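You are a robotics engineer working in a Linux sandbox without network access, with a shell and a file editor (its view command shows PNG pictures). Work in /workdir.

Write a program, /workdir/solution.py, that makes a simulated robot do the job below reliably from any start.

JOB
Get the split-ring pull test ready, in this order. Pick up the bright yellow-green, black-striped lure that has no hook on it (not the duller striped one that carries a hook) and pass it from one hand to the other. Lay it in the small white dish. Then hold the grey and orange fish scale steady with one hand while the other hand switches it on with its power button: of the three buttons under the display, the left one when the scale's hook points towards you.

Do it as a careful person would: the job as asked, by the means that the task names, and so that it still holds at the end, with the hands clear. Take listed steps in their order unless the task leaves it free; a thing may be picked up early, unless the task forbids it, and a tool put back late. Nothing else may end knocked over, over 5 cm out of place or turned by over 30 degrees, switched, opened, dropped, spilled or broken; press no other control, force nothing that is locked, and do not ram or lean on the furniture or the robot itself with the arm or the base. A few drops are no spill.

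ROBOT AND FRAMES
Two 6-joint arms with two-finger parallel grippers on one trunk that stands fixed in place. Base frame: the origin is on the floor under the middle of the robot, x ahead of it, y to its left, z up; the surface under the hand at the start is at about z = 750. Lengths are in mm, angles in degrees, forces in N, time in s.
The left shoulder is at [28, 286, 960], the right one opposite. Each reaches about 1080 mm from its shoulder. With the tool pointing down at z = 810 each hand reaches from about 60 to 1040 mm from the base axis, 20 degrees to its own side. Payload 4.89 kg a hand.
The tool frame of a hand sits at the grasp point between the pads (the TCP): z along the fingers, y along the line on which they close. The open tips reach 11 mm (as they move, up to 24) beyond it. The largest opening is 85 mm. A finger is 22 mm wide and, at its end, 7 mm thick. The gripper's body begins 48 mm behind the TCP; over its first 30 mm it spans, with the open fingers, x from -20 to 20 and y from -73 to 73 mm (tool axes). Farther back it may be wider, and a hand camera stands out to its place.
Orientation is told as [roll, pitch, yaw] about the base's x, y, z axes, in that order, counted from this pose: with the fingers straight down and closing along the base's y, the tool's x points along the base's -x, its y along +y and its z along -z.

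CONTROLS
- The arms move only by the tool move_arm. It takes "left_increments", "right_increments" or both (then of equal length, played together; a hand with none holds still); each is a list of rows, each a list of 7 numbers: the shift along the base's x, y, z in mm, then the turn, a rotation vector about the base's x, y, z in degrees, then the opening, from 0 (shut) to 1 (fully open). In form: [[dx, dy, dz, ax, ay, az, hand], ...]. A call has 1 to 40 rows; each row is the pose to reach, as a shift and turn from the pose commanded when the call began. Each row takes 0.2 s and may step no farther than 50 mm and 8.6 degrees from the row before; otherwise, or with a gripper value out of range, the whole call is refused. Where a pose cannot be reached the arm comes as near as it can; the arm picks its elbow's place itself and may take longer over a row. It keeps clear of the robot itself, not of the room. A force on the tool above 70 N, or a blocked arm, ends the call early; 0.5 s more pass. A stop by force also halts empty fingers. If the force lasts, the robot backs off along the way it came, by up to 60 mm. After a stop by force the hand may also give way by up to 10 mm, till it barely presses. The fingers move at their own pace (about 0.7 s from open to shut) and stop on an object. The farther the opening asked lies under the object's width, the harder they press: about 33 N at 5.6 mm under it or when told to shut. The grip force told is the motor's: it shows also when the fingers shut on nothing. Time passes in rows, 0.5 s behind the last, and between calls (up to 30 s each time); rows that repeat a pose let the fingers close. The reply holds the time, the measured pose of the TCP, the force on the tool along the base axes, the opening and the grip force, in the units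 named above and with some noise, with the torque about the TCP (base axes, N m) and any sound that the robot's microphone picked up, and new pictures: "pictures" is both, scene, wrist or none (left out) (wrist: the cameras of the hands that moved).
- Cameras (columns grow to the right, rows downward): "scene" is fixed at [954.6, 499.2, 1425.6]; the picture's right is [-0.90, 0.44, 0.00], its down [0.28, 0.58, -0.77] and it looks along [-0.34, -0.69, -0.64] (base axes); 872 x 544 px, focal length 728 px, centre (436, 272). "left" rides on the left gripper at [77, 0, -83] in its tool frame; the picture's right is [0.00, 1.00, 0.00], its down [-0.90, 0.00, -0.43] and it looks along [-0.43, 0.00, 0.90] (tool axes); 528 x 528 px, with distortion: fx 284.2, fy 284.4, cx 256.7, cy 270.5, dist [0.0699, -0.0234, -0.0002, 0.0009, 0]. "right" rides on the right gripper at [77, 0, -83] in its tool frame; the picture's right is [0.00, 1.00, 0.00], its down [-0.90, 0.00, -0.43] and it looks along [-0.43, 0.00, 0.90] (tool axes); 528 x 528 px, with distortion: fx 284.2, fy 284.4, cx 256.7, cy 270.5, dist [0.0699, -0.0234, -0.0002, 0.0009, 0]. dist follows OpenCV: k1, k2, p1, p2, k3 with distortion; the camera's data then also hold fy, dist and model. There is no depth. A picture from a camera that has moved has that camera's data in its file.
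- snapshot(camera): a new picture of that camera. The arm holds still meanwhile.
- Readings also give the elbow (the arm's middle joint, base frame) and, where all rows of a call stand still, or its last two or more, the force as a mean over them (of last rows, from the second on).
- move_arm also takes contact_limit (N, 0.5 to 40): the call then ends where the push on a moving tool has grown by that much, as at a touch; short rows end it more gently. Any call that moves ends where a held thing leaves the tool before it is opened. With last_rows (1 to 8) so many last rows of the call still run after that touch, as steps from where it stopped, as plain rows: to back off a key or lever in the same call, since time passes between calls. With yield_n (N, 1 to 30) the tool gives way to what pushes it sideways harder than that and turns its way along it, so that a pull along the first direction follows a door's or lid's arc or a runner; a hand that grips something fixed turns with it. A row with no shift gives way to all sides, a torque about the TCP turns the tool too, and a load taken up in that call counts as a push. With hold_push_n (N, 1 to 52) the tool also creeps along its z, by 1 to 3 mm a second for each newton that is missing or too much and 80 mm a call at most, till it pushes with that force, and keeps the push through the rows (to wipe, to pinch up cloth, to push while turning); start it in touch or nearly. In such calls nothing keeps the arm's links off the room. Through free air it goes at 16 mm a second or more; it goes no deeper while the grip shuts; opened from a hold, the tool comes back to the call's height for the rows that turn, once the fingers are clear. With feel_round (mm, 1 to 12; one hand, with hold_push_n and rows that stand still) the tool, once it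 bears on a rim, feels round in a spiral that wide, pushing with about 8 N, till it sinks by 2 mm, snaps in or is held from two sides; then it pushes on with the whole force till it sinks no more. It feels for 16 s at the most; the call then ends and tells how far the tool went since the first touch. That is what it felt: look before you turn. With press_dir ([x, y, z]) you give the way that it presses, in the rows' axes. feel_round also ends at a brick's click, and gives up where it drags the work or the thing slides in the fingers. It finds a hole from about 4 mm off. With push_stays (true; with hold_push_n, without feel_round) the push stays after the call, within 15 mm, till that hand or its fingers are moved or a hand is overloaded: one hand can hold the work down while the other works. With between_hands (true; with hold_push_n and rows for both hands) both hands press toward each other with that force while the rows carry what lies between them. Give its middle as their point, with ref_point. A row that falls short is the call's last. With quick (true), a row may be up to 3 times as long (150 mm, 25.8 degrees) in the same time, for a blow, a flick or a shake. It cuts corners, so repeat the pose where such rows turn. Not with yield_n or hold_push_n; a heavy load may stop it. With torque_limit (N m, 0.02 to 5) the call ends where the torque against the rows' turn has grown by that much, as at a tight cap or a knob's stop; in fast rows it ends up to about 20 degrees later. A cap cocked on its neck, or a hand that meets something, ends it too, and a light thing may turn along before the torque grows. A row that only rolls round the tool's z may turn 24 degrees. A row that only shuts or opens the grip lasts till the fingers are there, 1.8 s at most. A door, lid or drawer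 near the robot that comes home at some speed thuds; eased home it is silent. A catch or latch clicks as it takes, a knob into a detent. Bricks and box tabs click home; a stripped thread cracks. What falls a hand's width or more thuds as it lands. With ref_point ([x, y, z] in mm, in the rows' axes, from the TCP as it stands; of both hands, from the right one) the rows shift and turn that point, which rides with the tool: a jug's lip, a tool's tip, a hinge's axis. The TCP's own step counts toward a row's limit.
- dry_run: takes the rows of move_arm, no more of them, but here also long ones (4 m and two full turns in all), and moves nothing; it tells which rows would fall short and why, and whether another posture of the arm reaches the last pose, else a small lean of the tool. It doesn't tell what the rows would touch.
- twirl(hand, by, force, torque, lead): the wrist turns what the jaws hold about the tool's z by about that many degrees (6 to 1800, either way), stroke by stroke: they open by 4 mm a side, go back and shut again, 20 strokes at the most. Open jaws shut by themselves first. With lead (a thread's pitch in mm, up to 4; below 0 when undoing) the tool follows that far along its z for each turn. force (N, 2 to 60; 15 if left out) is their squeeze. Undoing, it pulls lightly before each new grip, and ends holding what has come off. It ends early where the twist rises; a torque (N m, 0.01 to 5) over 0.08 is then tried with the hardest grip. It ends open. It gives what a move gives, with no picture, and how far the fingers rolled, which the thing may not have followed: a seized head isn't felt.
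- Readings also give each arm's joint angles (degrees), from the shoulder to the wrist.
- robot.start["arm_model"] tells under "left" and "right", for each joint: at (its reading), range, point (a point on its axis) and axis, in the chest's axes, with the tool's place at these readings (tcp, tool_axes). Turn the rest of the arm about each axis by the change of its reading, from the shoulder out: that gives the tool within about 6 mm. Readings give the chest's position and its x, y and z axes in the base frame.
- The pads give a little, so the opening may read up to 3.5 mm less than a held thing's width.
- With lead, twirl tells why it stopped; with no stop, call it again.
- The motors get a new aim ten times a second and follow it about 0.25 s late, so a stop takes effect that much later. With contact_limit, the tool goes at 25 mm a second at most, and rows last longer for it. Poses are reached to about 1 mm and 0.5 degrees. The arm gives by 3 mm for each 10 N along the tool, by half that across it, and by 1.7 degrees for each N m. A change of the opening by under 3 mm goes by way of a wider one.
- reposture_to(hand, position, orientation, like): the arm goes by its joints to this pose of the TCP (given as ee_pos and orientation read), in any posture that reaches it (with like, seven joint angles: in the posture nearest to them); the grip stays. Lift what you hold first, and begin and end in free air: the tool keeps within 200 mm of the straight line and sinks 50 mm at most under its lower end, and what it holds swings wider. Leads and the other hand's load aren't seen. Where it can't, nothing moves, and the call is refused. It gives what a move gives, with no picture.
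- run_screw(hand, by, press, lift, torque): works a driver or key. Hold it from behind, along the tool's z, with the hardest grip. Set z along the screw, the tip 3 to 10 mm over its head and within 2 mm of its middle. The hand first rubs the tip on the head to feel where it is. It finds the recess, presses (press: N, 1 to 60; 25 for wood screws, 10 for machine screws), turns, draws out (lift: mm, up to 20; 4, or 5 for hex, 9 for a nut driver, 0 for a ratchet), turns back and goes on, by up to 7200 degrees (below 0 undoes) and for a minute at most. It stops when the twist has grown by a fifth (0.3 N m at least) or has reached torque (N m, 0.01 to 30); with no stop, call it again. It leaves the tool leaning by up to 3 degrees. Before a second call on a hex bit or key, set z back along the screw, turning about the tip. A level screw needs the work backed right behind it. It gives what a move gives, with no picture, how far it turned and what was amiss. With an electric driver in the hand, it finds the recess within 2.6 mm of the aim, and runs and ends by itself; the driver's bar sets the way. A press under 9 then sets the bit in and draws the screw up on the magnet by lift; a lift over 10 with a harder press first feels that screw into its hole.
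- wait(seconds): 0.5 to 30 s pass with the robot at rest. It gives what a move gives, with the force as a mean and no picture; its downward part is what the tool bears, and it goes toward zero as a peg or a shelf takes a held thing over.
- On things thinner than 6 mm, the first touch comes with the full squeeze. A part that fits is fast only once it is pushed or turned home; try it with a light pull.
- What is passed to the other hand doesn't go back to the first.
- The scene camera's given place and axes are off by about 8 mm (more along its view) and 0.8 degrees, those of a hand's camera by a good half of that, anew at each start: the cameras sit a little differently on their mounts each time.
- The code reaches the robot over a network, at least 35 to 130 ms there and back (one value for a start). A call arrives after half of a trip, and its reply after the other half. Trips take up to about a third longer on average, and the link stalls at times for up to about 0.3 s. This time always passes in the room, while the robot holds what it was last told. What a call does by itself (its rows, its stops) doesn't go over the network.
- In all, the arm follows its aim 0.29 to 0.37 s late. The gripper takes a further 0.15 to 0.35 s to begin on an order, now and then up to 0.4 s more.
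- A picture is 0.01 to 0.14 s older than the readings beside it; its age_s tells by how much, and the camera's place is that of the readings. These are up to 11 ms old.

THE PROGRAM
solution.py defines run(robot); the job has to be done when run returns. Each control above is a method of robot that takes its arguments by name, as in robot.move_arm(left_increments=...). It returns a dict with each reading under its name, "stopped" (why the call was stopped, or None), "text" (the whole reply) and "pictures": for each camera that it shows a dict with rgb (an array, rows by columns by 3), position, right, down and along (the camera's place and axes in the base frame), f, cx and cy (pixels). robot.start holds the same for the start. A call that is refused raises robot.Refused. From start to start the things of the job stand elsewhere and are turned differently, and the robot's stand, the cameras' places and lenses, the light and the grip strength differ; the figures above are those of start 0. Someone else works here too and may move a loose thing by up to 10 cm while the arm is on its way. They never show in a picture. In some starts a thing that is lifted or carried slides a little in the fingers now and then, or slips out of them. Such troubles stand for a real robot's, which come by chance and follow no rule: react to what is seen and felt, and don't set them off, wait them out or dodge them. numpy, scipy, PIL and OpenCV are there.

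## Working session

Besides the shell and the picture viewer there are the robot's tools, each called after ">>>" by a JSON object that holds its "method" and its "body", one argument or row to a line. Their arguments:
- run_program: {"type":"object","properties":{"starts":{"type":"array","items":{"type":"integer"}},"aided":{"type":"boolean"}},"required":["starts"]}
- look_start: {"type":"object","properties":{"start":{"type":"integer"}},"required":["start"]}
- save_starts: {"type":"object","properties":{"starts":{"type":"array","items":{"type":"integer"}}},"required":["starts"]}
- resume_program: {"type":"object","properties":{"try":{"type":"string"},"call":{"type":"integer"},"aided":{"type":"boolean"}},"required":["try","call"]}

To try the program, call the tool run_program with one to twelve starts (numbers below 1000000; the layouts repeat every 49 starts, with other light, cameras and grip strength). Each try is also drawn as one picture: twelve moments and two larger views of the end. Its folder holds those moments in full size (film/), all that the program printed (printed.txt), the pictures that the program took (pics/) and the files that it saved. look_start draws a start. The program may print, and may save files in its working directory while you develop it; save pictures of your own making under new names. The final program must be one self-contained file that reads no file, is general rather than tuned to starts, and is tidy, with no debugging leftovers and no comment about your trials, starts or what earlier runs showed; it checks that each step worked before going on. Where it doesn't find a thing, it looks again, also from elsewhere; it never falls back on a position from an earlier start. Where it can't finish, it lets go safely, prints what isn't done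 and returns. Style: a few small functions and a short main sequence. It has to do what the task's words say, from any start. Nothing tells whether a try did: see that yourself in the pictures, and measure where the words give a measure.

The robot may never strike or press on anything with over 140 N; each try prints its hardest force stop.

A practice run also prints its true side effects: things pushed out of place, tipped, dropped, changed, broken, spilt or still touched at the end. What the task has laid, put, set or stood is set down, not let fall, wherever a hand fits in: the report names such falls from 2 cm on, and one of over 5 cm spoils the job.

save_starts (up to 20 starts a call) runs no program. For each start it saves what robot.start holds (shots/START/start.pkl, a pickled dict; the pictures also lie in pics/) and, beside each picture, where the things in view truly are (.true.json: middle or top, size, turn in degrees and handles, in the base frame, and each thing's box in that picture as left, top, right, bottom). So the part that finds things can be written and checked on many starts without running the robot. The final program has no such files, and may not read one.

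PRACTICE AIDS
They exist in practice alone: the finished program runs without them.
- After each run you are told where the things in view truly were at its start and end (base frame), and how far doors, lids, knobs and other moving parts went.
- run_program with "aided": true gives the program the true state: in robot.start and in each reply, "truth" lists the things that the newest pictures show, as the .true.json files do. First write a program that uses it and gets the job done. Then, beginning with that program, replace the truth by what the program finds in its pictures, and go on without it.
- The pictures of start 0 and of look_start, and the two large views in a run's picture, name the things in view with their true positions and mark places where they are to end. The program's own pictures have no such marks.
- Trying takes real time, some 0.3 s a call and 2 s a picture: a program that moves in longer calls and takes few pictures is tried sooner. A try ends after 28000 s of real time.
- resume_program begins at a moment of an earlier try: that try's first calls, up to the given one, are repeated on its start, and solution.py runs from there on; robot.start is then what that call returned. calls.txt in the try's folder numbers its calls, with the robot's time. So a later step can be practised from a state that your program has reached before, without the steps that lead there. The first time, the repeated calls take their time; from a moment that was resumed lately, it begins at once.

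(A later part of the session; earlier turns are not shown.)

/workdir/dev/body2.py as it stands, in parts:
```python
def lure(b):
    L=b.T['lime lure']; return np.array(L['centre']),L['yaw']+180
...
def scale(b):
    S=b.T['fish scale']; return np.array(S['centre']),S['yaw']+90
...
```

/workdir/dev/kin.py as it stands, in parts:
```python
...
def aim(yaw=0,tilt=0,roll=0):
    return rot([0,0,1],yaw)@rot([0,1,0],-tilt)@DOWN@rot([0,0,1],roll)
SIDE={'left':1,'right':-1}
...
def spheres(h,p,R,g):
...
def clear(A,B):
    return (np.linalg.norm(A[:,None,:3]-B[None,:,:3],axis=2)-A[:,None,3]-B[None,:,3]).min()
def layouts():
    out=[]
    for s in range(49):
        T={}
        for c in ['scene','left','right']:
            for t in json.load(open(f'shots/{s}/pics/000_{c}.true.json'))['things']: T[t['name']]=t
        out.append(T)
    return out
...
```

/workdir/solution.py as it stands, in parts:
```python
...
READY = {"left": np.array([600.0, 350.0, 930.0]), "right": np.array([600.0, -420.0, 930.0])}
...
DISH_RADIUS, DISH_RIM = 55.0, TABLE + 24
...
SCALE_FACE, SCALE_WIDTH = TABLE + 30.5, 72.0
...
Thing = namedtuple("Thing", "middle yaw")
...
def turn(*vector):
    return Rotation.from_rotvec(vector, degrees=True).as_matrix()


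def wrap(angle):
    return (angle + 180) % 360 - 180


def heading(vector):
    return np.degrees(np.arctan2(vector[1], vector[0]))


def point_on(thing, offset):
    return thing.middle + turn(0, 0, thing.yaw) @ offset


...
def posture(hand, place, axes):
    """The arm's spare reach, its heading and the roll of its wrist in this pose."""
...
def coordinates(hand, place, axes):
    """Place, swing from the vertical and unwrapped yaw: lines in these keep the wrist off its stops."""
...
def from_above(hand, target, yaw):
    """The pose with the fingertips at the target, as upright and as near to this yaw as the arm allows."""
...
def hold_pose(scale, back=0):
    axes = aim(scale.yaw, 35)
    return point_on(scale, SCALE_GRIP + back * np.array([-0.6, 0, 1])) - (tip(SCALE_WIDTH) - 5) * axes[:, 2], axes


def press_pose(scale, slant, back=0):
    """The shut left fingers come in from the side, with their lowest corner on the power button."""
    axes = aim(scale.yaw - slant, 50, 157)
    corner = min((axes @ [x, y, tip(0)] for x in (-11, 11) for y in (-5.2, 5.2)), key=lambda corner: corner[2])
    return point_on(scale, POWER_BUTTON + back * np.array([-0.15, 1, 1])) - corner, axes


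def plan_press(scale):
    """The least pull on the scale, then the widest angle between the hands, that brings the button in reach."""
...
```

View /workdir/runs/010_start0/film.png

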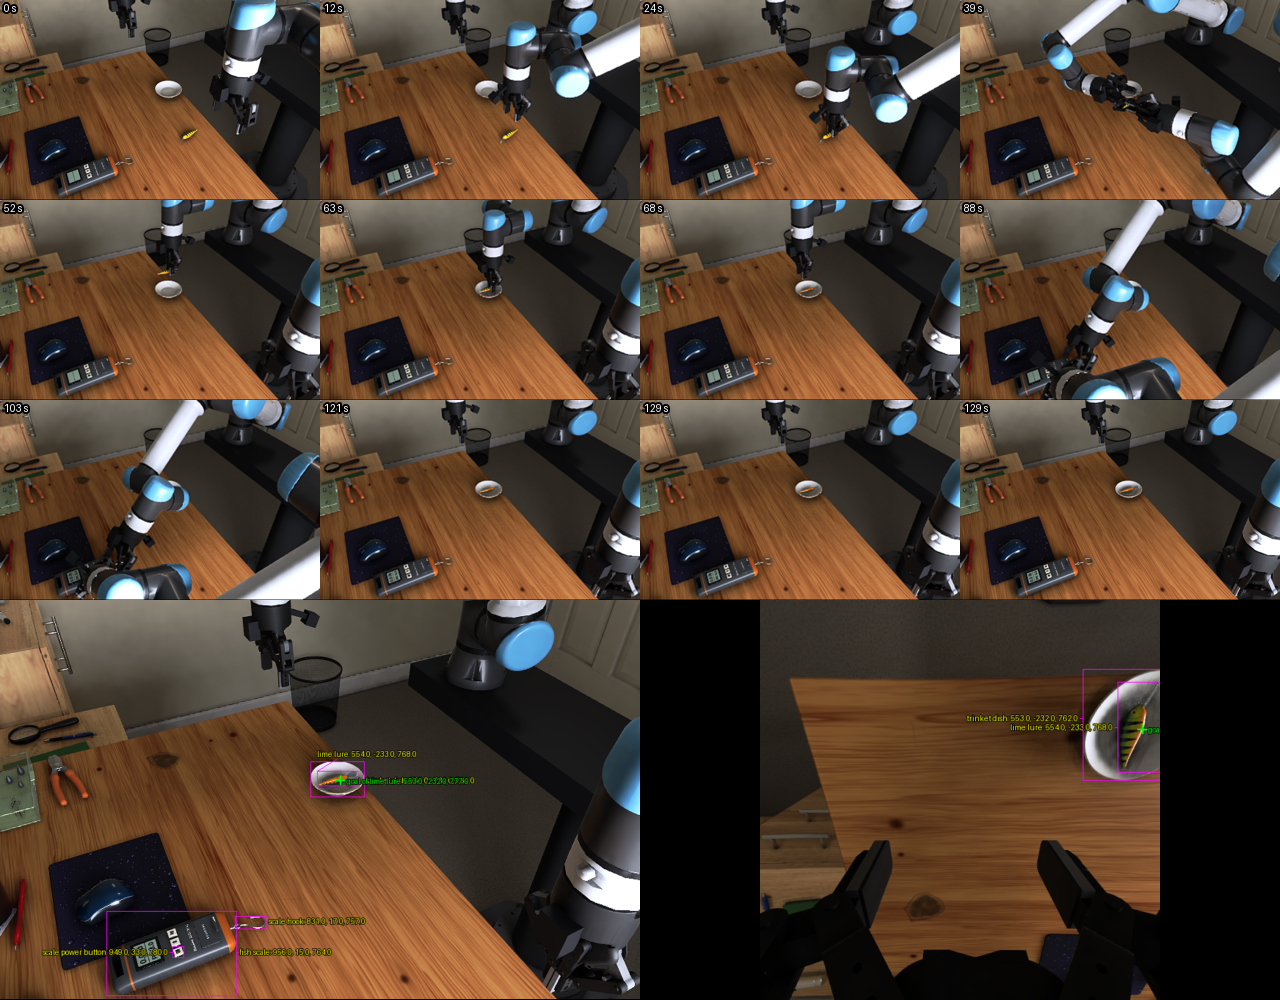

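```bash
cd /workdir; ls runs/010_start0 runs/010_start0/pics runs/010_start0/film; cut -c1-230 runs/010_start0/calls.txt
```

```text
runs/010_start0:
calls.txt
film
film.png
pics
printed.txt
solution.py

runs/010_start0/film:
00_0s.png
01_12s.png
02_24s.png
03_39s.png
04_52s.png
05_63s.png
06_68s.png
07_88s.png
08_103s.png
09_121s.png
10_129s.png
11_129s.png

runs/010_start0/pics:
000_left.json
000_left.png
000_right.json
000_right.png
000_scene.json
000_scene.png
002_left.json
002_left.png
003_right.json
003_right.png
007_left.json
007_left.png
009_left.json
009_left.png
014_left.json
014_left.png
020_left.json
020_left.png
021_right.json
021_right.png
032_right.json
032_right.png
034_right.json
034_right.png
038_right.json
038_right.png
045_right.json
045_right.png
048_left.json
048_left.png
050_left.json
050_left.png
053_left.json
053_left.png
058_left.json
058_left.png
064_left.json
064_left.png
073_scene.json
073_scene.png
075_right.json
075_right.png
077_right.json
077_right.png
081_scene.json
081_scene.png
1 1.8 s move_arm
2 2.7 s move_arm
3 5.0 s move_arm
4 12.0 s move_arm
5 13.0 s move_arm
6 14.2 s move_arm
7 15.1 s move_arm
8 18.3 s move_arm
9 20.5 s move_arm
10 21.4 s move_arm
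11 22.4 s move_arm
12 24.4 s move_arm
13 25.5 s move_arm
14 33.4 s move_arm
15 34.3 s move_arm
16 35.3 s move_arm
17 36.2 s move_arm
18 38.6 s move_arm
19 40.7 s move_arm
20 42.7 s move_arm
21 44.0 s move_arm
22 47.8 s move_arm
23 52.0 s move_arm
24 52.9 s move_arm
25 54.0 s move_arm
26 54.9 s move_arm
27 57.3 s move_arm
28 62.2 s move_arm
29 63.1 s move_arm
30 64.1 s move_arm
31 66.1 s move_arm
32 67.2 s move_arm
33 68.4 s move_arm
34 69.4 s move_arm
35 79.2 s move_arm
36 80.2 s move_arm
37 82.0 s move_arm
38 83.0 s move_arm
39 87.6 s move_arm
40 88.6 s move_arm
41 91.2 s move_arm
42 92.1 s move_arm
43 94.3 s move_arm
44 95.2 s move_arm
45 99.2 s move_arm
46 103.2 s move_arm
47 104.2 s move_arm
48 107.2 s move_arm
49 108.1 s move_arm
50 110.0 s move_arm
51 111.0 s move_arm
52 112.9 s move_arm
53 114.3 s move_arm
54 115.4 s move_arm
55 120.6 s move_arm
56 120.6 s snapshot
57 122.6 s move_arm
58 123.6 s move_arm
59 124.6 s move_arm
60 125.5 s move_arm
61 126.7 s move_arm
62 128.5 s move_arm
63 128.5 s snapshot
```

```bash
cd /workdir; cp solution.py dev/clean.py
cat > dev/suffix.py <<'E'


import sys as _sys, json as _json
class _Log:
    def __init__(self, robot):
        self._r = robot; self.start = robot.start; self.Refused = robot.Refused; self.f = open("log.txt", "w"); self.n = 0
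    def __getattr__(self, name):
        def call(**k):
            fr = _sys._getframe(1); names = []
            while fr and fr.f_code.co_name not in ("persist", "run"):
                if fr.f_code.co_name not in ("send", "travel", "<listcomp>"): names.append(fr.f_code.co_name)
                fr = fr.f_back
            r = getattr(self._r, name)(**k); self.n += 1
            hands = [h for h in SIDE if h + "_increments" in k]
            s = f"{self.n} t={r.get('t')} {'>'.join(names[::-1])}"
            for h in hands:
                s += f" | {h[0]} {np.round(r[h+'_ee_pos']).astype(int).tolist()} g{r[h+'_finger_gap']} F{np.round(r[h+'_force']).astype(int).tolist()}"
            if r.get("stopped"): s += f" STOP {r['stopped']}"
            if r.get("heard"): s += f" HEARD {r['heard']}"
            print(s, file=self.f, flush=True)
            return r
        return call
_run = run
def run(robot):
    _run(_Log(robot))
E
cat > dev/mk.sh <<'E'
cd /workdir; cat dev/clean.py dev/suffix.py $1 > solution.py; python3 -c "import solution"
E
sh dev/mk.sh
cat > dev/d1.py <<'E'
import sys; sys.path.insert(0,'dev'); sys.path.insert(0,'.')
import kin
from clean import *
np.set_printoptions(precision=1,suppress=True,linewidth=220)
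def S(h,p,g): return kin.spheres(h,p[0],p[1],g)[0]
def path(h,a,b,n=25):
    A,B=coordinates(h,*a),coordinates(h,*b)
    for f in np.linspace(0,1,n):
        c=A+(B-A)*f; yield c[:3],turn(*c[3:6])@aim(c[6])
for s,T in enumerate(kin.layouts()):
    sc=T['fish scale']; scale=Thing(np.r_[sc['centre'][:2],SCALE_FACE],wrap(sc['yaw']+90))
    drawn,slant=plan_press(scale)
    pull=np.linalg.norm(drawn.middle-scale.middle)
    c1=kin.clear(S('left',press_pose(drawn,slant,0),0),S('right',hold_pose(drawn),72))
    c2=kin.clear(S('left',press_pose(drawn,slant,70),0),S('right',hold_pose(scale,70),85))
    c3=min(kin.clear(S('left',press_pose(drawn,slant,70),0),S('right',hold_pose(scale,b),85)) for b in (0,20,40))
    c4=kin.clear(S('left',press_pose(drawn,slant,70),0),S('right',hold_pose(drawn),72))
    d=T['trinket dish']; r0=from_above('right',np.r_[d['centre'][:2],DISH_RIM]+[30,0,70],0)
    pl=list(path('left',(READY['left'],aim()),press_pose(drawn,slant,70))); pr=list(path('right',r0,hold_pose(scale,70)))
    c5=min(kin.clear(S('left',a,0),S('right',b,85)) for a,b in zip(pl,pr))
    low=min((lambda X:(X[:,2]-X[:,3]).min())(S('right',b,85)) for b in pr)
    sp=min(posture('left',*p)[0] for p in pl),posture('right',*hold_pose(scale))[0]
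    roll=max(abs(posture('left',*p)[2]) for p in pl)
    lu=T['lime lure']; lure=Thing(np.array(lu['centre']),wrap(lu['yaw']+180))
    gp=from_above('left',point_on(lure,[-17,0,-6.5]),lure.yaw+180)
    lean=np.degrees(np.arccos(-gp[1][2,2])); dy=wrap(heading(gp[1][:,0])-lure.yaw)
    print(s,scale.middle[:2],round(scale.yaw),'pull',round(pull),'slant',slant,'clear',np.round([c1,c2,c3,c4,c5]),'low',round(low),'spare',np.round(sp),'roll',round(roll),'| lean',round(lean),'dy',round(dy))
E
python3 dev/d1.py
```

```text
0 [955.  15.] -1 pull 0 slant 80 clear [30. 79. 75. 77. 79.] low 832 spare [ 67. 104.] roll 126 | lean 0 dy 0/workdir/dev/d1.py:26: RuntimeWarning: invalid value encountered in arccos
  lean=np.degrees(np.arccos(-gp[1][2,2])); dy=wrap(heading(gp[1][:,0])-lure.yaw)
Traceback (most recent call last):
  File "/workdir/dev/d1.py", line 27, in <module>
    print(s,scale.middle[:2],round(scale.yaw),'pull',round(pull),'slant',slant,'clear',np.round([c1,c2,c3,c4,c5]),'low',round(low),'spare',np.round(sp),'roll',round(roll),'| lean',round(lean),'dy',round(dy))
                                                                                                                                                                                    ~~~~~^^^^^^
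ValueError: cannot convert float NaN to integer
```

>>> {"method": "run_program", "body": {
  "starts": [101,102,103,104,105,106,107,108,109,110,111,112]
}}

```text
start 101: the program ran to its end; ended at 118 s after 63 calls; force stops 0; side effects: none; picture: runs/011_start101/film.png
truly, at the start (base frame, mm): lime lure middle [680.0, 80.0, 756.0], turned 6.0 degrees; trinket dish middle [705.0, -304.0, 762.0], turned -167.0 degrees; fish scale middle [935.0, 34.0, 764.0], turned -103.0 degrees; scale power button middle [932.0, 52.0, 780.0], slid to -0.0 (shut 0.0, open 2.0); scale hook middle [814.0, 62.0, 757.0], turned to -0.1 degrees (shut -100.0, open 100.0); mouse pad middle [1009.0, -145.0, 751.0], turned -91.0 degrees; battery lid catch middle [864.0, 35.0, 778.0], turned to -0.0 degrees (shut 0.0, open 30.0); computer mouse middle [1028.0, -123.0, 771.0], turned -80.0 degrees; scale unit button middle [924.0, 18.0, 780.0], slid to -0.0 (shut 0.0, open 2.0); battery lid middle [882.0, 46.0, 778.0], turned to -0.0 degrees (shut 0.0, open 120.0); scroll wheel middle [1052.0, -119.0, 774.0], turned to 0.0 degrees (shut 0.0, open 360.0); scale zero button middle [928.0, 35.0, 780.0], slid to -0.0 (shut 0.0, open 2.0)
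truly, at the end (base frame, mm): lime lure middle [704.0, -303.0, 768.0], turned -3.0 degrees; trinket dish middle [705.0, -304.0, 762.0], turned -166.0 degrees; fish scale middle [936.0, 35.0, 764.0], turned -103.0 degrees; scale power button middle [934.0, 54.0, 780.0], slid to -0.0 (shut 0.0, open 2.0); shad lure middle [934.0, 231.0, 757.0], turned -99.0 degrees; scale hook middle [815.0, 63.0, 757.0], turned to 3.1 degrees (shut -100.0, open 100.0); scale ring middle [841.0, 58.0, 764.0], turned to 15.1 degrees (shut -100.0, open 100.0); charging cord middle [910.0, 565.0, 755.0]; load stem middle [851.0, 55.0, 764.0], slid to -0.0 (shut -1.0, open 6.0); earphone lead middle [992.0, 426.0, 751.0]; battery lid catch middle [865.0, 37.0, 778.0], turned to -0.0 degrees (shut 0.0, open 30.0); battery lid middle [883.0, 48.0, 778.0], turned to -0.0 degrees (shut 0.0, open 120.0)
truly, parts that move: scale power button slides from 0 (shut) to 2 (open) mm: -0 at the start, -0 to 1.4 on the way, -0 at the end; scale hook turns from -100 (shut) to 100 (open) degrees: -0.1 at the start, -0.1 to 3.1 on the way, 3.1 at the end; battery lid catch turns from 0 (shut) to 30 (open) degrees: -0 at the start, -0 to -0 on the way, -0 at the end; scale unit button slides from 0 (shut) to 2 (open) mm: -0 at the start, -0 to -0 on the way, -0 at the end; battery lid turns from 0 (shut) to 120 (open) degrees: -0 at the start, -0 to -0 on the way, -0 at the end; scroll wheel turns from 0 (shut) to 360 (open) degrees: 0 at the start, 0 to 0 on the way, 0 at the end; scale zero button slides from 0 (shut) to 2 (open) mm: -0 at the start, -0 to -0 on the way, -0 at the end; link pack lid turns from 0 (shut) to 170 (open) degrees: -0 at the start, -0 to -0 on the way, -0 at the end
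Done.

start 102: the program ran to its end; ended at 127 s after 63 calls; force stops 0; side effects: none; picture: runs/011_start102/film.png
truly, at the start (base frame, mm): lime lure middle [539.0, 182.0, 756.0], turned 157.0 degrees; trinket dish middle [737.0, -66.0, 762.0], turned 143.0 degrees; fish scale middle [999.0, 77.0, 764.0], turned -87.0 degrees; scale power button middle [991.0, 94.0, 780.0], slid to -0.0 (shut 0.0, open 2.0); treble hook middle [908.0, 196.0, 757.0], turned 175.0 degrees
truly, at the end (base frame, mm): lime lure middle [732.0, -66.0, 768.0], turned 3.0 degrees; trinket dish middle [735.0, -66.0, 762.0], turned 142.0 degrees; fish scale middle [998.0, 76.0, 764.0], turned -86.0 degrees; scale power button middle [990.0, 93.0, 780.0], slid to -0.0 (shut 0.0, open 2.0); treble hook middle [908.0, 196.0, 757.0], turned 175.0 degrees; shad lure middle [934.0, 231.0, 757.0], turned -99.0 degrees; split ring middle [922.0, 195.0, 756.0], turned 175.0 degrees; charging cord middle [910.0, 565.0, 755.0]; scale hook middle [874.0, 70.0, 757.0], turned to -2.1 degrees (shut -100.0, open 100.0); earphone lead middle [992.0, 426.0, 751.0]; scale ring middle [901.0, 70.0, 764.0], turned to 15.1 degrees (shut -100.0, open 100.0); load stem middle [911.0, 71.0, 764.0], slid to -0.0 (shut -1.0, open 6.0)
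truly, parts that move: scale power button slides from 0 (shut) to 2 (open) mm: -0 at the start, -0 to 1.4 on the way, -0 at the end; scale hook turns from -100 (shut) to 100 (open) degrees: -0.1 at the start, -2.1 to -0.1 on the way, -2.1 at the end; battery lid turns from 0 (shut) to 120 (open) degrees: -0 at the start, -0 to -0 on the way, -0 at the end; scale unit button slides from 0 (shut) to 2 (open) mm: -0 at the start, -0 to -0 on the way, -0 at the end; scale zero button slides from 0 (shut) to 2 (open) mm: -0 at the start, -0 to -0 on the way, -0 at the end; scroll wheel turns from 0 (shut) to 360 (open) degrees: 0 at the start, 0 to 0 on the way, 0 at the end; link pack lid turns from 0 (shut) to 170 (open) degrees: -0 at the start, -0 to -0 on the way, -0 at the end; scale ring turns from -100 (shut) to 100 (open) degrees: 15.1 at the start, 15 to 15.1 on the way, 15.1 at the end
Done.

start 103: the program ran to its end; ended at 128 s after 63 calls; force stops 0; side effects: none; picture: runs/011_start103/film.png
truly, at the start (base frame, mm): lime lure middle [575.0, 131.0, 756.0], turned -179.0 degrees; trinket dish middle [544.0, -287.0, 762.0], turned -87.0 degrees; fish scale middle [905.0, -85.0, 764.0], turned -91.0 degrees; scale power button middle [899.0, -67.0, 780.0], slid to -0.0 (shut 0.0, open 2.0); treble hook middle [850.0, 146.0, 757.0], turned 170.0 degrees; treble hook middle [858.0, 96.0, 757.0], turned 175.0 degrees; shad lure middle [884.0, 131.0, 757.0], turned -99.0 degrees; scale hook middle [781.0, -83.0, 757.0], turned to -0.1 degrees (shut -100.0, open 100.0); load stem middle [818.0, -84.0, 764.0], slid to -0.0 (shut -1.0, open 6.0); small link pack middle [917.0, 66.0, 754.0], turned -77.0 degrees; battery lid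 middle [850.0, -84.0, 778.0], turned to -0.0 degrees (shut 0.0, open 120.0); link pack lid middle [953.0, 71.0, 760.0], turned to -0.0 degrees (shut 0.0, open 170.0); lamp shade middle [1014.0, 399.0, 999.0], turned to -0.0 degrees (shut -35.0, open 50.0); perch lure middle [971.0, 216.0, 757.0], turned -81.0 degrees
truly, at the end (base frame, mm): lime lure middle [541.0, -288.0, 774.0], turned 1.0 degrees; trinket dish middle [542.0, -287.0, 762.0], turned -87.0 degrees; fish scale middle [905.0, -85.0, 764.0], turned -91.0 degrees; scale power button middle [899.0, -67.0, 780.0], slid to -0.0 (shut 0.0, open 2.0); charging cord middle [860.0, 465.0, 755.0]; treble hook middle [850.0, 146.0, 757.0], turned 170.0 degrees; earphone lead middle [942.0, 326.0, 751.0]; shad lure middle [884.0, 131.0, 757.0], turned -99.0 degrees; treble hook middle [858.0, 96.0, 757.0], turned 175.0 degrees; scale hook middle [781.0, -83.0, 757.0], turned to 0.7 degrees (shut -100.0, open 100.0); lamp shade middle [1014.0, 399.0, 999.0], turned to -0.0 degrees (shut -35.0, open 50.0); battery lid catch middle [836.0, -98.0, 778.0], turned to -0.0 degrees (shut 0.0, open 30.0); scale ring middle [808.0, -84.0, 764.0], turned to 15.1 degrees (shut -100.0, open 100.0); lamp cord middle [921.0, 596.0, 784.0]; load stem middle [818.0, -84.0, 764.0], slid to -0.0 (shut -1.0, open 6.0); mouse pad middle [959.0, -244.0, 751.0], turned -90.0 degrees
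truly, parts that move: scale power button slides from 0 (shut) to 2 (open) mm: -0 at the start, -0 to 1.4 on the way, -0 at the end; scale hook turns from -100 (shut) to 100 (open) degrees: -0.1 at the start, -0.1 to 0.7 on the way, 0.7 at the end; load stem slides from -1 (shut) to 6 (open) mm: -0 at the start, -0 to -0 on the way, -0 at the end; battery lid turns from 0 (shut) to 120 (open) degrees: -0 at the start, -0 to -0 on the way, -0 at the end; link pack lid turns from 0 (shut) to 170 (open) degrees: -0 at the start, -0 to -0 on the way, -0 at the end; lamp shade turns from -35 (shut) to 50 (open) degrees: -0 at the start, -0 to -0 on the way, -0 at the end; scale zero button slides from 0 (shut) to 2 (open) mm: -0 at the start, -0 to -0 on the way, -0 at the end; scale unit button slides from 0 (shut) to 2 (open) mm: -0 at the start, -0 to -0 on the way, -0 at the end
Done.

start 104: the program ran to its end; ended at 119 s after 63 calls; force stops 0; side effects: none; picture: runs/011_start104/film.png
truly, at the start (base frame, mm): lime lure middle [692.0, 140.0, 756.0], turned 15.0 degrees; trinket dish middle [710.0, -83.0, 762.0], turned 122.0 degrees; fish scale middle [910.0, 65.0, 764.0], turned -103.0 degrees; scale power button middle [907.0, 84.0, 780.0], slid to -0.0 (shut 0.0, open 2.0); treble hook middle [850.0, 246.0, 757.0], turned 170.0 degrees; treble hook middle [858.0, 196.0, 757.0], turned 175.0 degrees; shad lure middle [884.0, 231.0, 757.0], turned -99.0 degrees; charging cord middle [860.0, 565.0, 755.0]; battery lid catch middle [839.0, 67.0, 778.0], turned to -0.0 degrees (shut 0.0, open 30.0); mouse pad middle [959.0, -145.0, 751.0], turned -91.0 degrees; scale hook middle [789.0, 94.0, 757.0], turned to -0.1 degrees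 (shut -100.0, open 100.0); scale ring middle [815.0, 87.0, 764.0], turned to 15.1 degrees (shut -100.0, open 100.0); load stem middle [825.0, 85.0, 764.0], slid to -0.0 (shut -1.0, open 6.0); computer mouse middle [978.0, -123.0, 771.0], turned -80.0 degrees; earphone lead middle [942.0, 426.0, 751.0]; battery lid middle [857.0, 78.0, 778.0], turned to -0.0 degrees (shut 0.0, open 120.0)
truly, at the end (base frame, mm): lime lure middle [710.0, -81.0, 768.0], turned -4.0 degrees; trinket dish middle [709.0, -83.0, 762.0], turned 122.0 degrees; fish scale middle [909.0, 66.0, 764.0], turned -103.0 degrees; scale power button middle [906.0, 85.0, 780.0], slid to -0.0 (shut 0.0, open 2.0); treble hook middle [850.0, 246.0, 757.0], turned 170.0 degrees; treble hook middle [858.0, 196.0, 757.0], turned 175.0 degrees; shad lure middle [884.0, 231.0, 757.0], turned -99.0 degrees; split ring middle [872.0, 195.0, 756.0], turned 175.0 degrees; scale hook middle [788.0, 95.0, 757.0], turned to 1.8 degrees (shut -100.0, open 100.0); scale ring middle [814.0, 89.0, 764.0], turned to 15.1 degrees (shut -100.0, open 100.0); charging cord middle [860.0, 565.0, 755.0]; load stem middle [824.0, 86.0, 764.0], slid to -0.0 (shut -1.0, open 6.0); earphone lead middle [942.0, 426.0, 751.0]; battery lid catch middle [838.0, 68.0, 778.0], turned to -0.0 degrees (shut 0.0, open 30.0); battery lid middle [855.0, 79.0, 778.0], turned to -0.0 degrees (shut 0.0, open 120.0); perch lure middle [971.0, 316.0, 757.0], turned -81.0 degrees
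truly, parts that move: scale power button slides from 0 (shut) to 2 (open) mm: -0 at the start, -0 to 1.4 on the way, -0 at the end; battery lid catch turns from 0 (shut) to 30 (open) degrees: -0 at the start, -0 to -0 on the way, -0 at the end; scale hook turns from -100 (shut) to 100 (open) degrees: -0.1 at the start, -0.1 to 3.5 on the way, 1.8 at the end; scale ring turns from -100 (shut) to 100 (open) degrees: 15.1 at the start, 15.1 to 15.2 on the way, 15.1 at the end; load stem slides from -1 (shut) to 6 (open) mm: -0 at the start, -0 to -0 on the way, -0 at the end; battery lid turns from 0 (shut) to 120 (open) degrees: -0 at the start, -0 to -0 on the way, -0 at the end; scale zero button slides from 0 (shut) to 2 (open) mm: -0 at the start, -0 to -0 on the way, -0 at the end; scale unit button slides from 0 (shut) to 2 (open) mm: -0 at the start, -0 to -0 on the way, -0 at the end
Done.

start 105: the program ran to its end; ended at 129 s after 63 calls; force stops 0; side effects: none; picture: runs/011_start105/film.png
truly, at the start (base frame, mm): lime lure middle [571.0, -4.0, 756.0], turned 149.0 degrees; trinket dish middle [738.0, -86.0, 762.0], turned -13.0 degrees; fish scale middle [946.0, -25.0, 764.0], turned -90.0 degrees; scale power button middle [940.0, -8.0, 780.0], slid to -0.0 (shut 0.0, open 2.0); scale hook middle [822.0, -25.0, 757.0], turned to -0.1 degrees (shut -100.0, open 100.0)
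truly, at the end (base frame, mm): lime lure middle [737.0, -88.0, 768.0], turned -3.0 degrees; trinket dish middle [737.0, -86.0, 762.0], turned -14.0 degrees; fish scale middle [947.0, -25.0, 764.0], turned -90.0 degrees; scale power button middle [940.0, -8.0, 780.0], slid to -0.0 (shut 0.0, open 2.0); charging cord middle [910.0, 465.0, 755.0]; laptop charger middle [575.0, 740.0, 800.0], turned -90.0 degrees; earphone lead middle [992.0, 326.0, 751.0]; earbud middle [985.0, 437.0, 756.0], turned 125.0 degrees; shad lure middle [934.0, 131.0, 757.0], turned -99.0 degrees; left earbud cord middle [1006.0, 379.0, 753.0]
truly, parts that move: scale power button slides from 0 (shut) to 2 (open) mm: -0 at the start, -0 to 1.4 on the way, -0 at the end; scale hook turns from -100 (shut) to 100 (open) degrees: -0.1 at the start, -1.1 to -0 on the way, -0 at the end; battery lid turns from 0 (shut) to 120 (open) degrees: -0 at the start, -0 to -0 on the way, -0 at the end; scale zero button slides from 0 (shut) to 2 (open) mm: -0 at the start, -0 to -0 on the way, -0 at the end; scale unit button slides from 0 (shut) to 2 (open) mm: -0 at the start, -0 to -0 on the way, -0 at the end; link pack lid turns from 0 (shut) to 170 (open) degrees: -0 at the start, -0 to -0 on the way, -0 at the end; battery lid catch turns from 0 (shut) to 30 (open) degrees: -0 at the start, -0 to -0 on the way, -0 at the end; scale ring turns from -100 (shut) to 100 (open) degrees: 15.1 at the start, 15 to 15.1 on the way, 15.1 at the end
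Done.

start 106: the program ran to its end; ended at 125 s after 63 calls; force stops 0; side effects: none; picture: runs/011_start106/film.png
truly, at the start (base frame, mm): lime lure middle [764.0, 327.0, 756.0], turned -155.0 degrees; trinket dish middle [615.0, -88.0, 762.0], turned 4.0 degrees; fish scale middle [955.0, -35.0, 764.0], turned -91.0 degrees; scale power button middle [948.0, -18.0, 780.0], slid to -0.0 (shut 0.0, open 2.0); charging cord middle [910.0, 515.0, 755.0]; treble hook middle [900.0, 196.0, 757.0], turned 170.0 degrees; scale hook middle [831.0, -33.0, 757.0], turned to -0.1 degrees (shut -100.0, open 100.0); lamp shade middle [1064.0, 449.0, 999.0], turned to -0.0 degrees (shut -35.0, open 50.0); earphone lead middle [992.0, 376.0, 751.0]; shad lure middle [934.0, 181.0, 757.0], turned -99.0 degrees; treble hook middle [908.0, 146.0, 757.0], turned 175.0 degrees; earbud middle [985.0, 487.0, 756.0], turned 125.0 degrees; left earbud cord middle [1006.0, 429.0, 753.0]; perch lure middle [1021.0, 266.0, 757.0], turned -81.0 degrees; battery lid middle [900.0, -35.0, 778.0], turned to -0.0 degrees (shut 0.0, open 120.0); micro usb plug middle [1024.0, 504.0, 754.0], turned 80.0 degrees
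truly, at the end (base frame, mm): lime lure middle [614.0, -88.0, 768.0], turned 7.0 degrees; trinket dish middle [614.0, -88.0, 762.0], turned 4.0 degrees; fish scale middle [954.0, -34.0, 764.0], turned -91.0 degrees; scale power button middle [948.0, -17.0, 780.0], slid to -0.0 (shut 0.0, open 2.0); treble hook middle [900.0, 196.0, 757.0], turned 170.0 degrees; charging cord middle [910.0, 515.0, 755.0]; treble hook middle [908.0, 146.0, 757.0], turned 175.0 degrees; shad lure middle [934.0, 181.0, 757.0], turned -99.0 degrees; earphone lead middle [992.0, 376.0, 751.0]; earbud middle [985.0, 487.0, 756.0], turned 125.0 degrees; left earbud cord middle [1006.0, 429.0, 753.0]
truly, parts that move: scale power button slides from 0 (shut) to 2 (open) mm: -0 at the start, -0 to 1.5 on the way, -0 at the end; scale hook turns from -100 (shut) to 100 (open) degrees: -0.1 at the start, -0.1 to 1.3 on the way, 1.3 at the end; lamp shade turns from -35 (shut) to 50 (open) degrees: -0 at the start, -0 to -0 on the way, -0 at the end; battery lid turns from 0 (shut) to 120 (open) degrees: -0 at the start, -0 to -0 on the way, -0 at the end; link pack lid turns from 0 (shut) to 170 (open) degrees: -0 at the start, -0 to -0 on the way, -0 at the end; scale unit button slides from 0 (shut) to 2 (open) mm: -0 at the start, -0 to -0 on the way, -0 at the end; scale zero button slides from 0 (shut) to 2 (open) mm: -0 at the start, -0 to -0 on the way, -0 at the end; scroll wheel turns from 0 (shut) to 360 (open) degrees: 0 at the start, 0 to 0 on the way, 0 at the end
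Done.

start 107: the program ran to its end; ended at 120 s after 63 calls; force stops 0; side effects: none; picture: runs/011_start107/film.png
truly, at the start (base frame, mm): lime lure middle [719.0, -45.0, 756.0], turned -127.0 degrees; trinket dish middle [551.0, -264.0, 762.0], turned -104.0 degrees; fish scale middle [955.0, -35.0, 764.0], turned -91.0 degrees; scale power button middle [948.0, -18.0, 780.0], slid to -0.0 (shut 0.0, open 2.0); treble hook middle [900.0, 196.0, 757.0], turned 170.0 degrees; treble hook middle [908.0, 146.0, 757.0], turned 175.0 degrees; shad lure middle [934.0, 181.0, 757.0], turned -99.0 degrees; scale hook middle [831.0, -33.0, 757.0], turned to -0.1 degrees (shut -100.0, open 100.0); small link pack middle [967.0, 115.0, 754.0], turned -77.0 degrees; load stem middle [868.0, -34.0, 764.0], slid to -0.0 (shut -1.0, open 6.0); battery lid middle [900.0, -35.0, 778.0], turned to -0.0 degrees (shut 0.0, open 120.0); link pack lid middle [1003.0, 120.0, 760.0], turned to -0.0 degrees (shut 0.0, open 170.0); perch lure middle [1021.0, 266.0, 757.0], turned -81.0 degrees; earphone lead middle [992.0, 376.0, 751.0]; lamp shade middle [1064.0, 449.0, 999.0], turned to -0.0 degrees (shut -35.0, open 50.0); treble hook middle [1029.0, 200.0, 758.0], turned -88.0 degrees
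truly, at the end (base frame, mm): lime lure middle [550.0, -262.0, 768.0], turned 0.0 degrees; trinket dish middle [551.0, -264.0, 762.0], turned -104.0 degrees; fish scale middle [956.0, -35.0, 764.0], turned -91.0 degrees; scale power button middle [949.0, -17.0, 780.0], slid to -0.0 (shut 0.0, open 2.0); charging cord middle [910.0, 515.0, 755.0]; shad lure middle [934.0, 181.0, 757.0], turned -99.0 degrees; earphone lead middle [992.0, 376.0, 751.0]; earbud middle [985.0, 487.0, 756.0], turned 125.0 degrees; left earbud cord middle [1006.0, 429.0, 753.0]
truly, parts that move: scale power button slides from 0 (shut) to 2 (open) mm: -0 at the start, -0 to 1.4 on the way, -0 at the end; scale hook turns from -100 (shut) to 100 (open) degrees: -0.1 at the start, -0.2 to 0.7 on the way, 0.7 at the end; load stem slides from -1 (shut) to 6 (open) mm: -0 at the start, -0 to -0 on the way, -0 at the end; battery lid turns from 0 (shut) to 120 (open) degrees: -0 at the start, -0 to -0 on the way, -0 at the end; link pack lid turns from 0 (shut) to 170 (open) degrees: -0 at the start, -0 to -0 on the way, -0 at the end; lamp shade turns from -35 (shut) to 50 (open) degrees: -0 at the start, -0 to -0 on the way, -0 at the end; scale unit button slides from 0 (shut) to 2 (open) mm: -0 at the start, -0 to -0 on the way, -0 at the end; scale zero button slides from 0 (shut) to 2 (open) mm: -0 at the start, -0 to -0 on the way, -0 at the end
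Done.

start 108: the program ran to its end; ended at 124 s after 63 calls; force stops 0; side effects: none; picture: runs/011_start108/film.png
truly, at the start (base frame, mm): lime lure middle [582.0, -2.0, 756.0], turned -160.0 degrees; trinket dish middle [756.0, -360.0, 762.0], turned -160.0 degrees; fish scale middle [990.0, -38.0, 764.0], turned -89.0 degrees; scale power button middle [983.0, -21.0, 780.0], slid to -0.0 (shut 0.0, open 2.0); treble hook middle [908.0, 96.0, 757.0], turned 175.0 degrees; shad lure middle [934.0, 131.0, 757.0], turned -99.0 degrees
truly, at the end (base frame, mm): lime lure middle [753.0, -360.0, 768.0], turned 1.0 degrees; trinket dish middle [755.0, -360.0, 762.0], turned -160.0 degrees; fish scale middle [990.0, -38.0, 764.0], turned -89.0 degrees; scale power button middle [983.0, -20.0, 780.0], slid to -0.0 (shut 0.0, open 2.0)
truly, parts that move: scale power button slides from 0 (shut) to 2 (open) mm: -0 at the start, -0 to 1.5 on the way, -0 at the end; scale hook turns from -100 (shut) to 100 (open) degrees: -0.1 at the start, -0.1 to 1.1 on the way, 1.1 at the end; scale ring turns from -100 (shut) to 100 (open) degrees: 15.1 at the start, 15.1 to 15.1 on the way, 15.1 at the end; load stem slides from -1 (shut) to 6 (open) mm: -0 at the start, -0 to -0 on the way, -0 at the end; battery lid turns from 0 (shut) to 120 (open) degrees: -0 at the start, -0 to -0 on the way, -0 at the end; scale zero button slides from 0 (shut) to 2 (open) mm: -0 at the start, -0 to -0 on the way, -0 at the end; scale unit button slides from 0 (shut) to 2 (open) mm: -0 at the start, -0 to -0 on the way, -0 at the end; link pack lid turns from 0 (shut) to 170 (open) degrees: -0 at the start, -0 to -0 on the way, -0 at the end
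Done.

start 109: the program ran to its end; ended at 116 s after 63 calls; force stops 0; side effects: none; picture: runs/011_start109/film.png
truly, at the start (base frame, mm): lime lure middle [685.0, -40.0, 756.0], turned 33.0 degrees; trinket dish middle [704.0, -372.0, 762.0], turned 39.0 degrees; fish scale middle [942.0, -16.0, 764.0], turned -98.0 degrees; scale power button middle [938.0, 3.0, 780.0], slid to -0.0 (shut 0.0, open 2.0); scale hook middle [819.0, 1.0, 757.0], turned to -0.1 degrees (shut -100.0, open 100.0); shad lure middle [884.0, 181.0, 757.0], turned -99.0 degrees; mouse pad middle [959.0, -195.0, 751.0], turned -91.0 degrees; load stem middle [856.0, -4.0, 764.0], slid to -0.0 (shut -1.0, open 6.0); computer mouse middle [978.0, -173.0, 771.0], turned -80.0 degrees
truly, at the end (base frame, mm): lime lure middle [702.0, -371.0, 768.0], turned -4.0 degrees; trinket dish middle [703.0, -372.0, 762.0], turned 39.0 degrees; fish scale middle [943.0, -15.0, 764.0], turned -98.0 degrees; scale power button middle [938.0, 3.0, 780.0], slid to -0.0 (shut 0.0, open 2.0); charging cord middle [860.0, 515.0, 755.0]; shad lure middle [884.0, 181.0, 757.0], turned -99.0 degrees; earphone lead middle [942.0, 376.0, 751.0]; earbud middle [935.0, 487.0, 756.0], turned 125.0 degrees; perch lure middle [971.0, 266.0, 757.0], turned -81.0 degrees; lamp shade middle [1014.0, 449.0, 999.0], turned to -0.0 degrees (shut -35.0, open 50.0); pliers middle [992.0, -552.0, 758.0], turned -82.0 degrees; small link pack middle [917.0, 115.0, 754.0], turned -77.0 degrees; right earbud cord middle [1004.0, 357.0, 752.0]; scale hook middle [820.0, 2.0, 757.0], turned to 0.7 degrees (shut -100.0, open 100.0)
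truly, parts that move: scale power button slides from 0 (shut) to 2 (open) mm: -0 at the start, -0 to 1.5 on the way, -0 at the end; scale hook turns from -100 (shut) to 100 (open) degrees: -0.1 at the start, -0.1 to 0.7 on the way, 0.7 at the end; load stem slides from -1 (shut) to 6 (open) mm: -0 at the start, -0 to -0 on the way, -0 at the end; lamp shade turns from -35 (shut) to 50 (open) degrees: -0 at the start, -0 to -0 on the way, -0 at the end; battery lid turns from 0 (shut) to 120 (open) degrees: -0 at the start, -0 to -0 on the way, -0 at the end; scale unit button slides from 0 (shut) to 2 (open) mm: -0 at the start, -0 to -0 on the way, -0 at the end; scale zero button slides from 0 (shut) to 2 (open) mm: -0 at the start, -0 to -0 on the way, -0 at the end; link pack lid turns from 0 (shut) to 170 (open) degrees: -0 at the start, -0 to -0 on the way, -0 at the end
Done.

start 110: the program ran to its end; ended at 134 s after 63 calls; force stops 0; side effects: none; picture: runs/011_start110/film.png
truly, at the start (base frame, mm): lime lure middle [558.0, 26.0, 756.0], turned -135.0 degrees; trinket dish middle [740.0, -80.0, 762.0], turned 113.0 degrees; fish scale middle [976.0, 1.0, 764.0], turned -93.0 degrees; scale power button middle [970.0, 19.0, 780.0], slid to -0.0 (shut 0.0, open 2.0); treble hook middle [900.0, 196.0, 757.0], turned 170.0 degrees; treble hook middle [908.0, 146.0, 757.0], turned 175.0 degrees
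truly, at the end (base frame, mm): lime lure middle [739.0, -80.0, 768.0], turned 6.0 degrees; trinket dish middle [739.0, -80.0, 762.0], turned 113.0 degrees; fish scale middle [977.0, 2.0, 764.0], turned -94.0 degrees; scale power button middle [971.0, 19.0, 780.0], slid to -0.0 (shut 0.0, open 2.0); charging cord middle [910.0, 515.0, 755.0]; shad lure middle [934.0, 181.0, 757.0], turned -99.0 degrees; earphone lead middle [992.0, 376.0, 751.0]; earbud middle [985.0, 487.0, 756.0], turned 125.0 degrees; left earbud cord middle [1006.0, 429.0, 753.0]
truly, parts that move: scale power button slides from 0 (shut) to 2 (open) mm: -0 at the start, -0 to 1.5 on the way, -0 at the end; scale hook turns from -100 (shut) to 100 (open) degrees: -0.1 at the start, -0.3 to 0.7 on the way, 0.7 at the end; battery lid turns from 0 (shut) to 120 (open) degrees: -0 at the start, -0 to -0 on the way, -0 at the end; scale unit button slides from 0 (shut) to 2 (open) mm: -0 at the start, -0 to -0 on the way, -0 at the end; scale zero button slides from 0 (shut) to 2 (open) mm: -0 at the start, -0 to -0 on the way, -0 at the end; link pack lid turns from 0 (shut) to 170 (open) degrees: -0 at the start, -0 to -0 on the way, -0 at the end; scroll wheel turns from 0 (shut) to 360 (open) degrees: 0 at the start, 0 to 0 on the way, 0 at the end; scale ring turns from -100 (shut) to 100 (open) degrees: 15.1 at the start, 15.1 to 15.7 on the way, 15.1 at the end
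Done.

start 111: the program ran to its end; ended at 121 s after 63 calls; force stops 0; side effects: none; picture: runs/011_start111/film.png
truly, at the start (base frame, mm): lime lure middle [657.0, 141.0, 756.0], turned -52.0 degrees; trinket dish middle [745.0, -100.0, 762.0], turned 77.0 degrees; fish scale middle [1005.0, -35.0, 764.0], turned -91.0 degrees; scale power button middle [998.0, -18.0, 780.0], slid to -0.0 (shut 0.0, open 2.0); treble hook middle [950.0, 196.0, 757.0], turned 170.0 degrees; treble hook middle [958.0, 146.0, 757.0], turned 175.0 degrees; shad lure middle [984.0, 181.0, 757.0], turned -99.0 degrees
truly, at the end (base frame, mm): lime lure middle [746.0, -99.0, 768.0], turned 1.0 degrees; trinket dish middle [745.0, -100.0, 762.0], turned 77.0 degrees; fish scale middle [1006.0, -35.0, 764.0], turned -90.0 degrees; scale power button middle [999.0, -18.0, 780.0], slid to -0.0 (shut 0.0, open 2.0); charging cord middle [960.0, 515.0, 755.0]
truly, parts that move: scale power button slides from 0 (shut) to 2 (open) mm: -0 at the start, -0 to 1.5 on the way, -0 at the end; scale hook turns from -100 (shut) to 100 (open) degrees: -0.1 at the start, -2.5 to -0.1 on the way, -2.5 at the end; battery lid turns from 0 (shut) to 120 (open) degrees: -0 at the start, -0 to -0 on the way, -0 at the end; scale zero button slides from 0 (shut) to 2 (open) mm: -0 at the start, -0 to -0 on the way, -0 at the end; scale unit button slides from 0 (shut) to 2 (open) mm: -0 at the start, -0 to -0 on the way, -0 at the end; link pack lid turns from 0 (shut) to 170 (open) degrees: -0 at the start, -0 to -0 on the way, -0 at the end; scroll wheel turns from 0 (shut) to 360 (open) degrees: 0 at the start, 0 to 0 on the way, 0 at the end; battery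 lid catch turns from 0 (shut) to 30 (open) degrees: -0 at the start, -0 to -0 on the way, -0 at the end
Done.

start 112: the program ran to its end; ended at 122 s after 63 calls; force stops 0; side effects: none; picture: runs/011_start112/film.png
truly, at the start (base frame, mm): lime lure middle [641.0, 314.0, 756.0], turned -18.0 degrees; trinket dish middle [710.0, -84.0, 762.0], turned 87.0 degrees; fish scale middle [977.0, 7.0, 764.0], turned -102.0 degrees; scale power button middle [975.0, 25.0, 780.0], slid to -0.0 (shut 0.0, open 2.0); scale hook middle [856.0, 32.0, 757.0], turned to -0.1 degrees (shut -100.0, open 100.0)
truly, at the end (base frame, mm): lime lure middle [706.0, -85.0, 768.0], turned 1.0 degrees; trinket dish middle [709.0, -84.0, 762.0], turned 87.0 degrees; fish scale middle [979.0, 7.0, 764.0], turned -102.0 degrees; scale power button middle [976.0, 25.0, 780.0], slid to -0.0 (shut 0.0, open 2.0); treble hook middle [950.0, 196.0, 757.0], turned 170.0 degrees; treble hook middle [958.0, 146.0, 757.0], turned 175.0 degrees; scale hook middle [857.0, 32.0, 757.0], turned to 0.7 degrees (shut -100.0, open 100.0)
truly, parts that move: scale power button slides from 0 (shut) to 2 (open) mm: -0 at the start, -0 to 1.4 on the way, -0 at the end; scale hook turns from -100 (shut) to 100 (open) degrees: -0.1 at the start, -0.5 to 0.7 on the way, 0.7 at the end; battery lid turns from 0 (shut) to 120 (open) degrees: -0 at the start, -0 to -0 on the way, -0 at the end; scale zero button slides from 0 (shut) to 2 (open) mm: -0 at the start, -0 to -0 on the way, -0 at the end; link pack lid turns from 0 (shut) to 170 (open) degrees: -0 at the start, -0 to -0 on the way, -0 at the end; scale unit button slides from 0 (shut) to 2 (open) mm: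 -0 at the start, -0 to -0 on the way, -0 at the end; scale ring turns from -100 (shut) to 100 (open) degrees: 15.1 at the start, 15 to 15.1 on the way, 15.1 at the end; load stem slides from -1 (shut) to 6 (open) mm: -0 at the start, -0 to -0 on the way, -0 at the end
Done.
```

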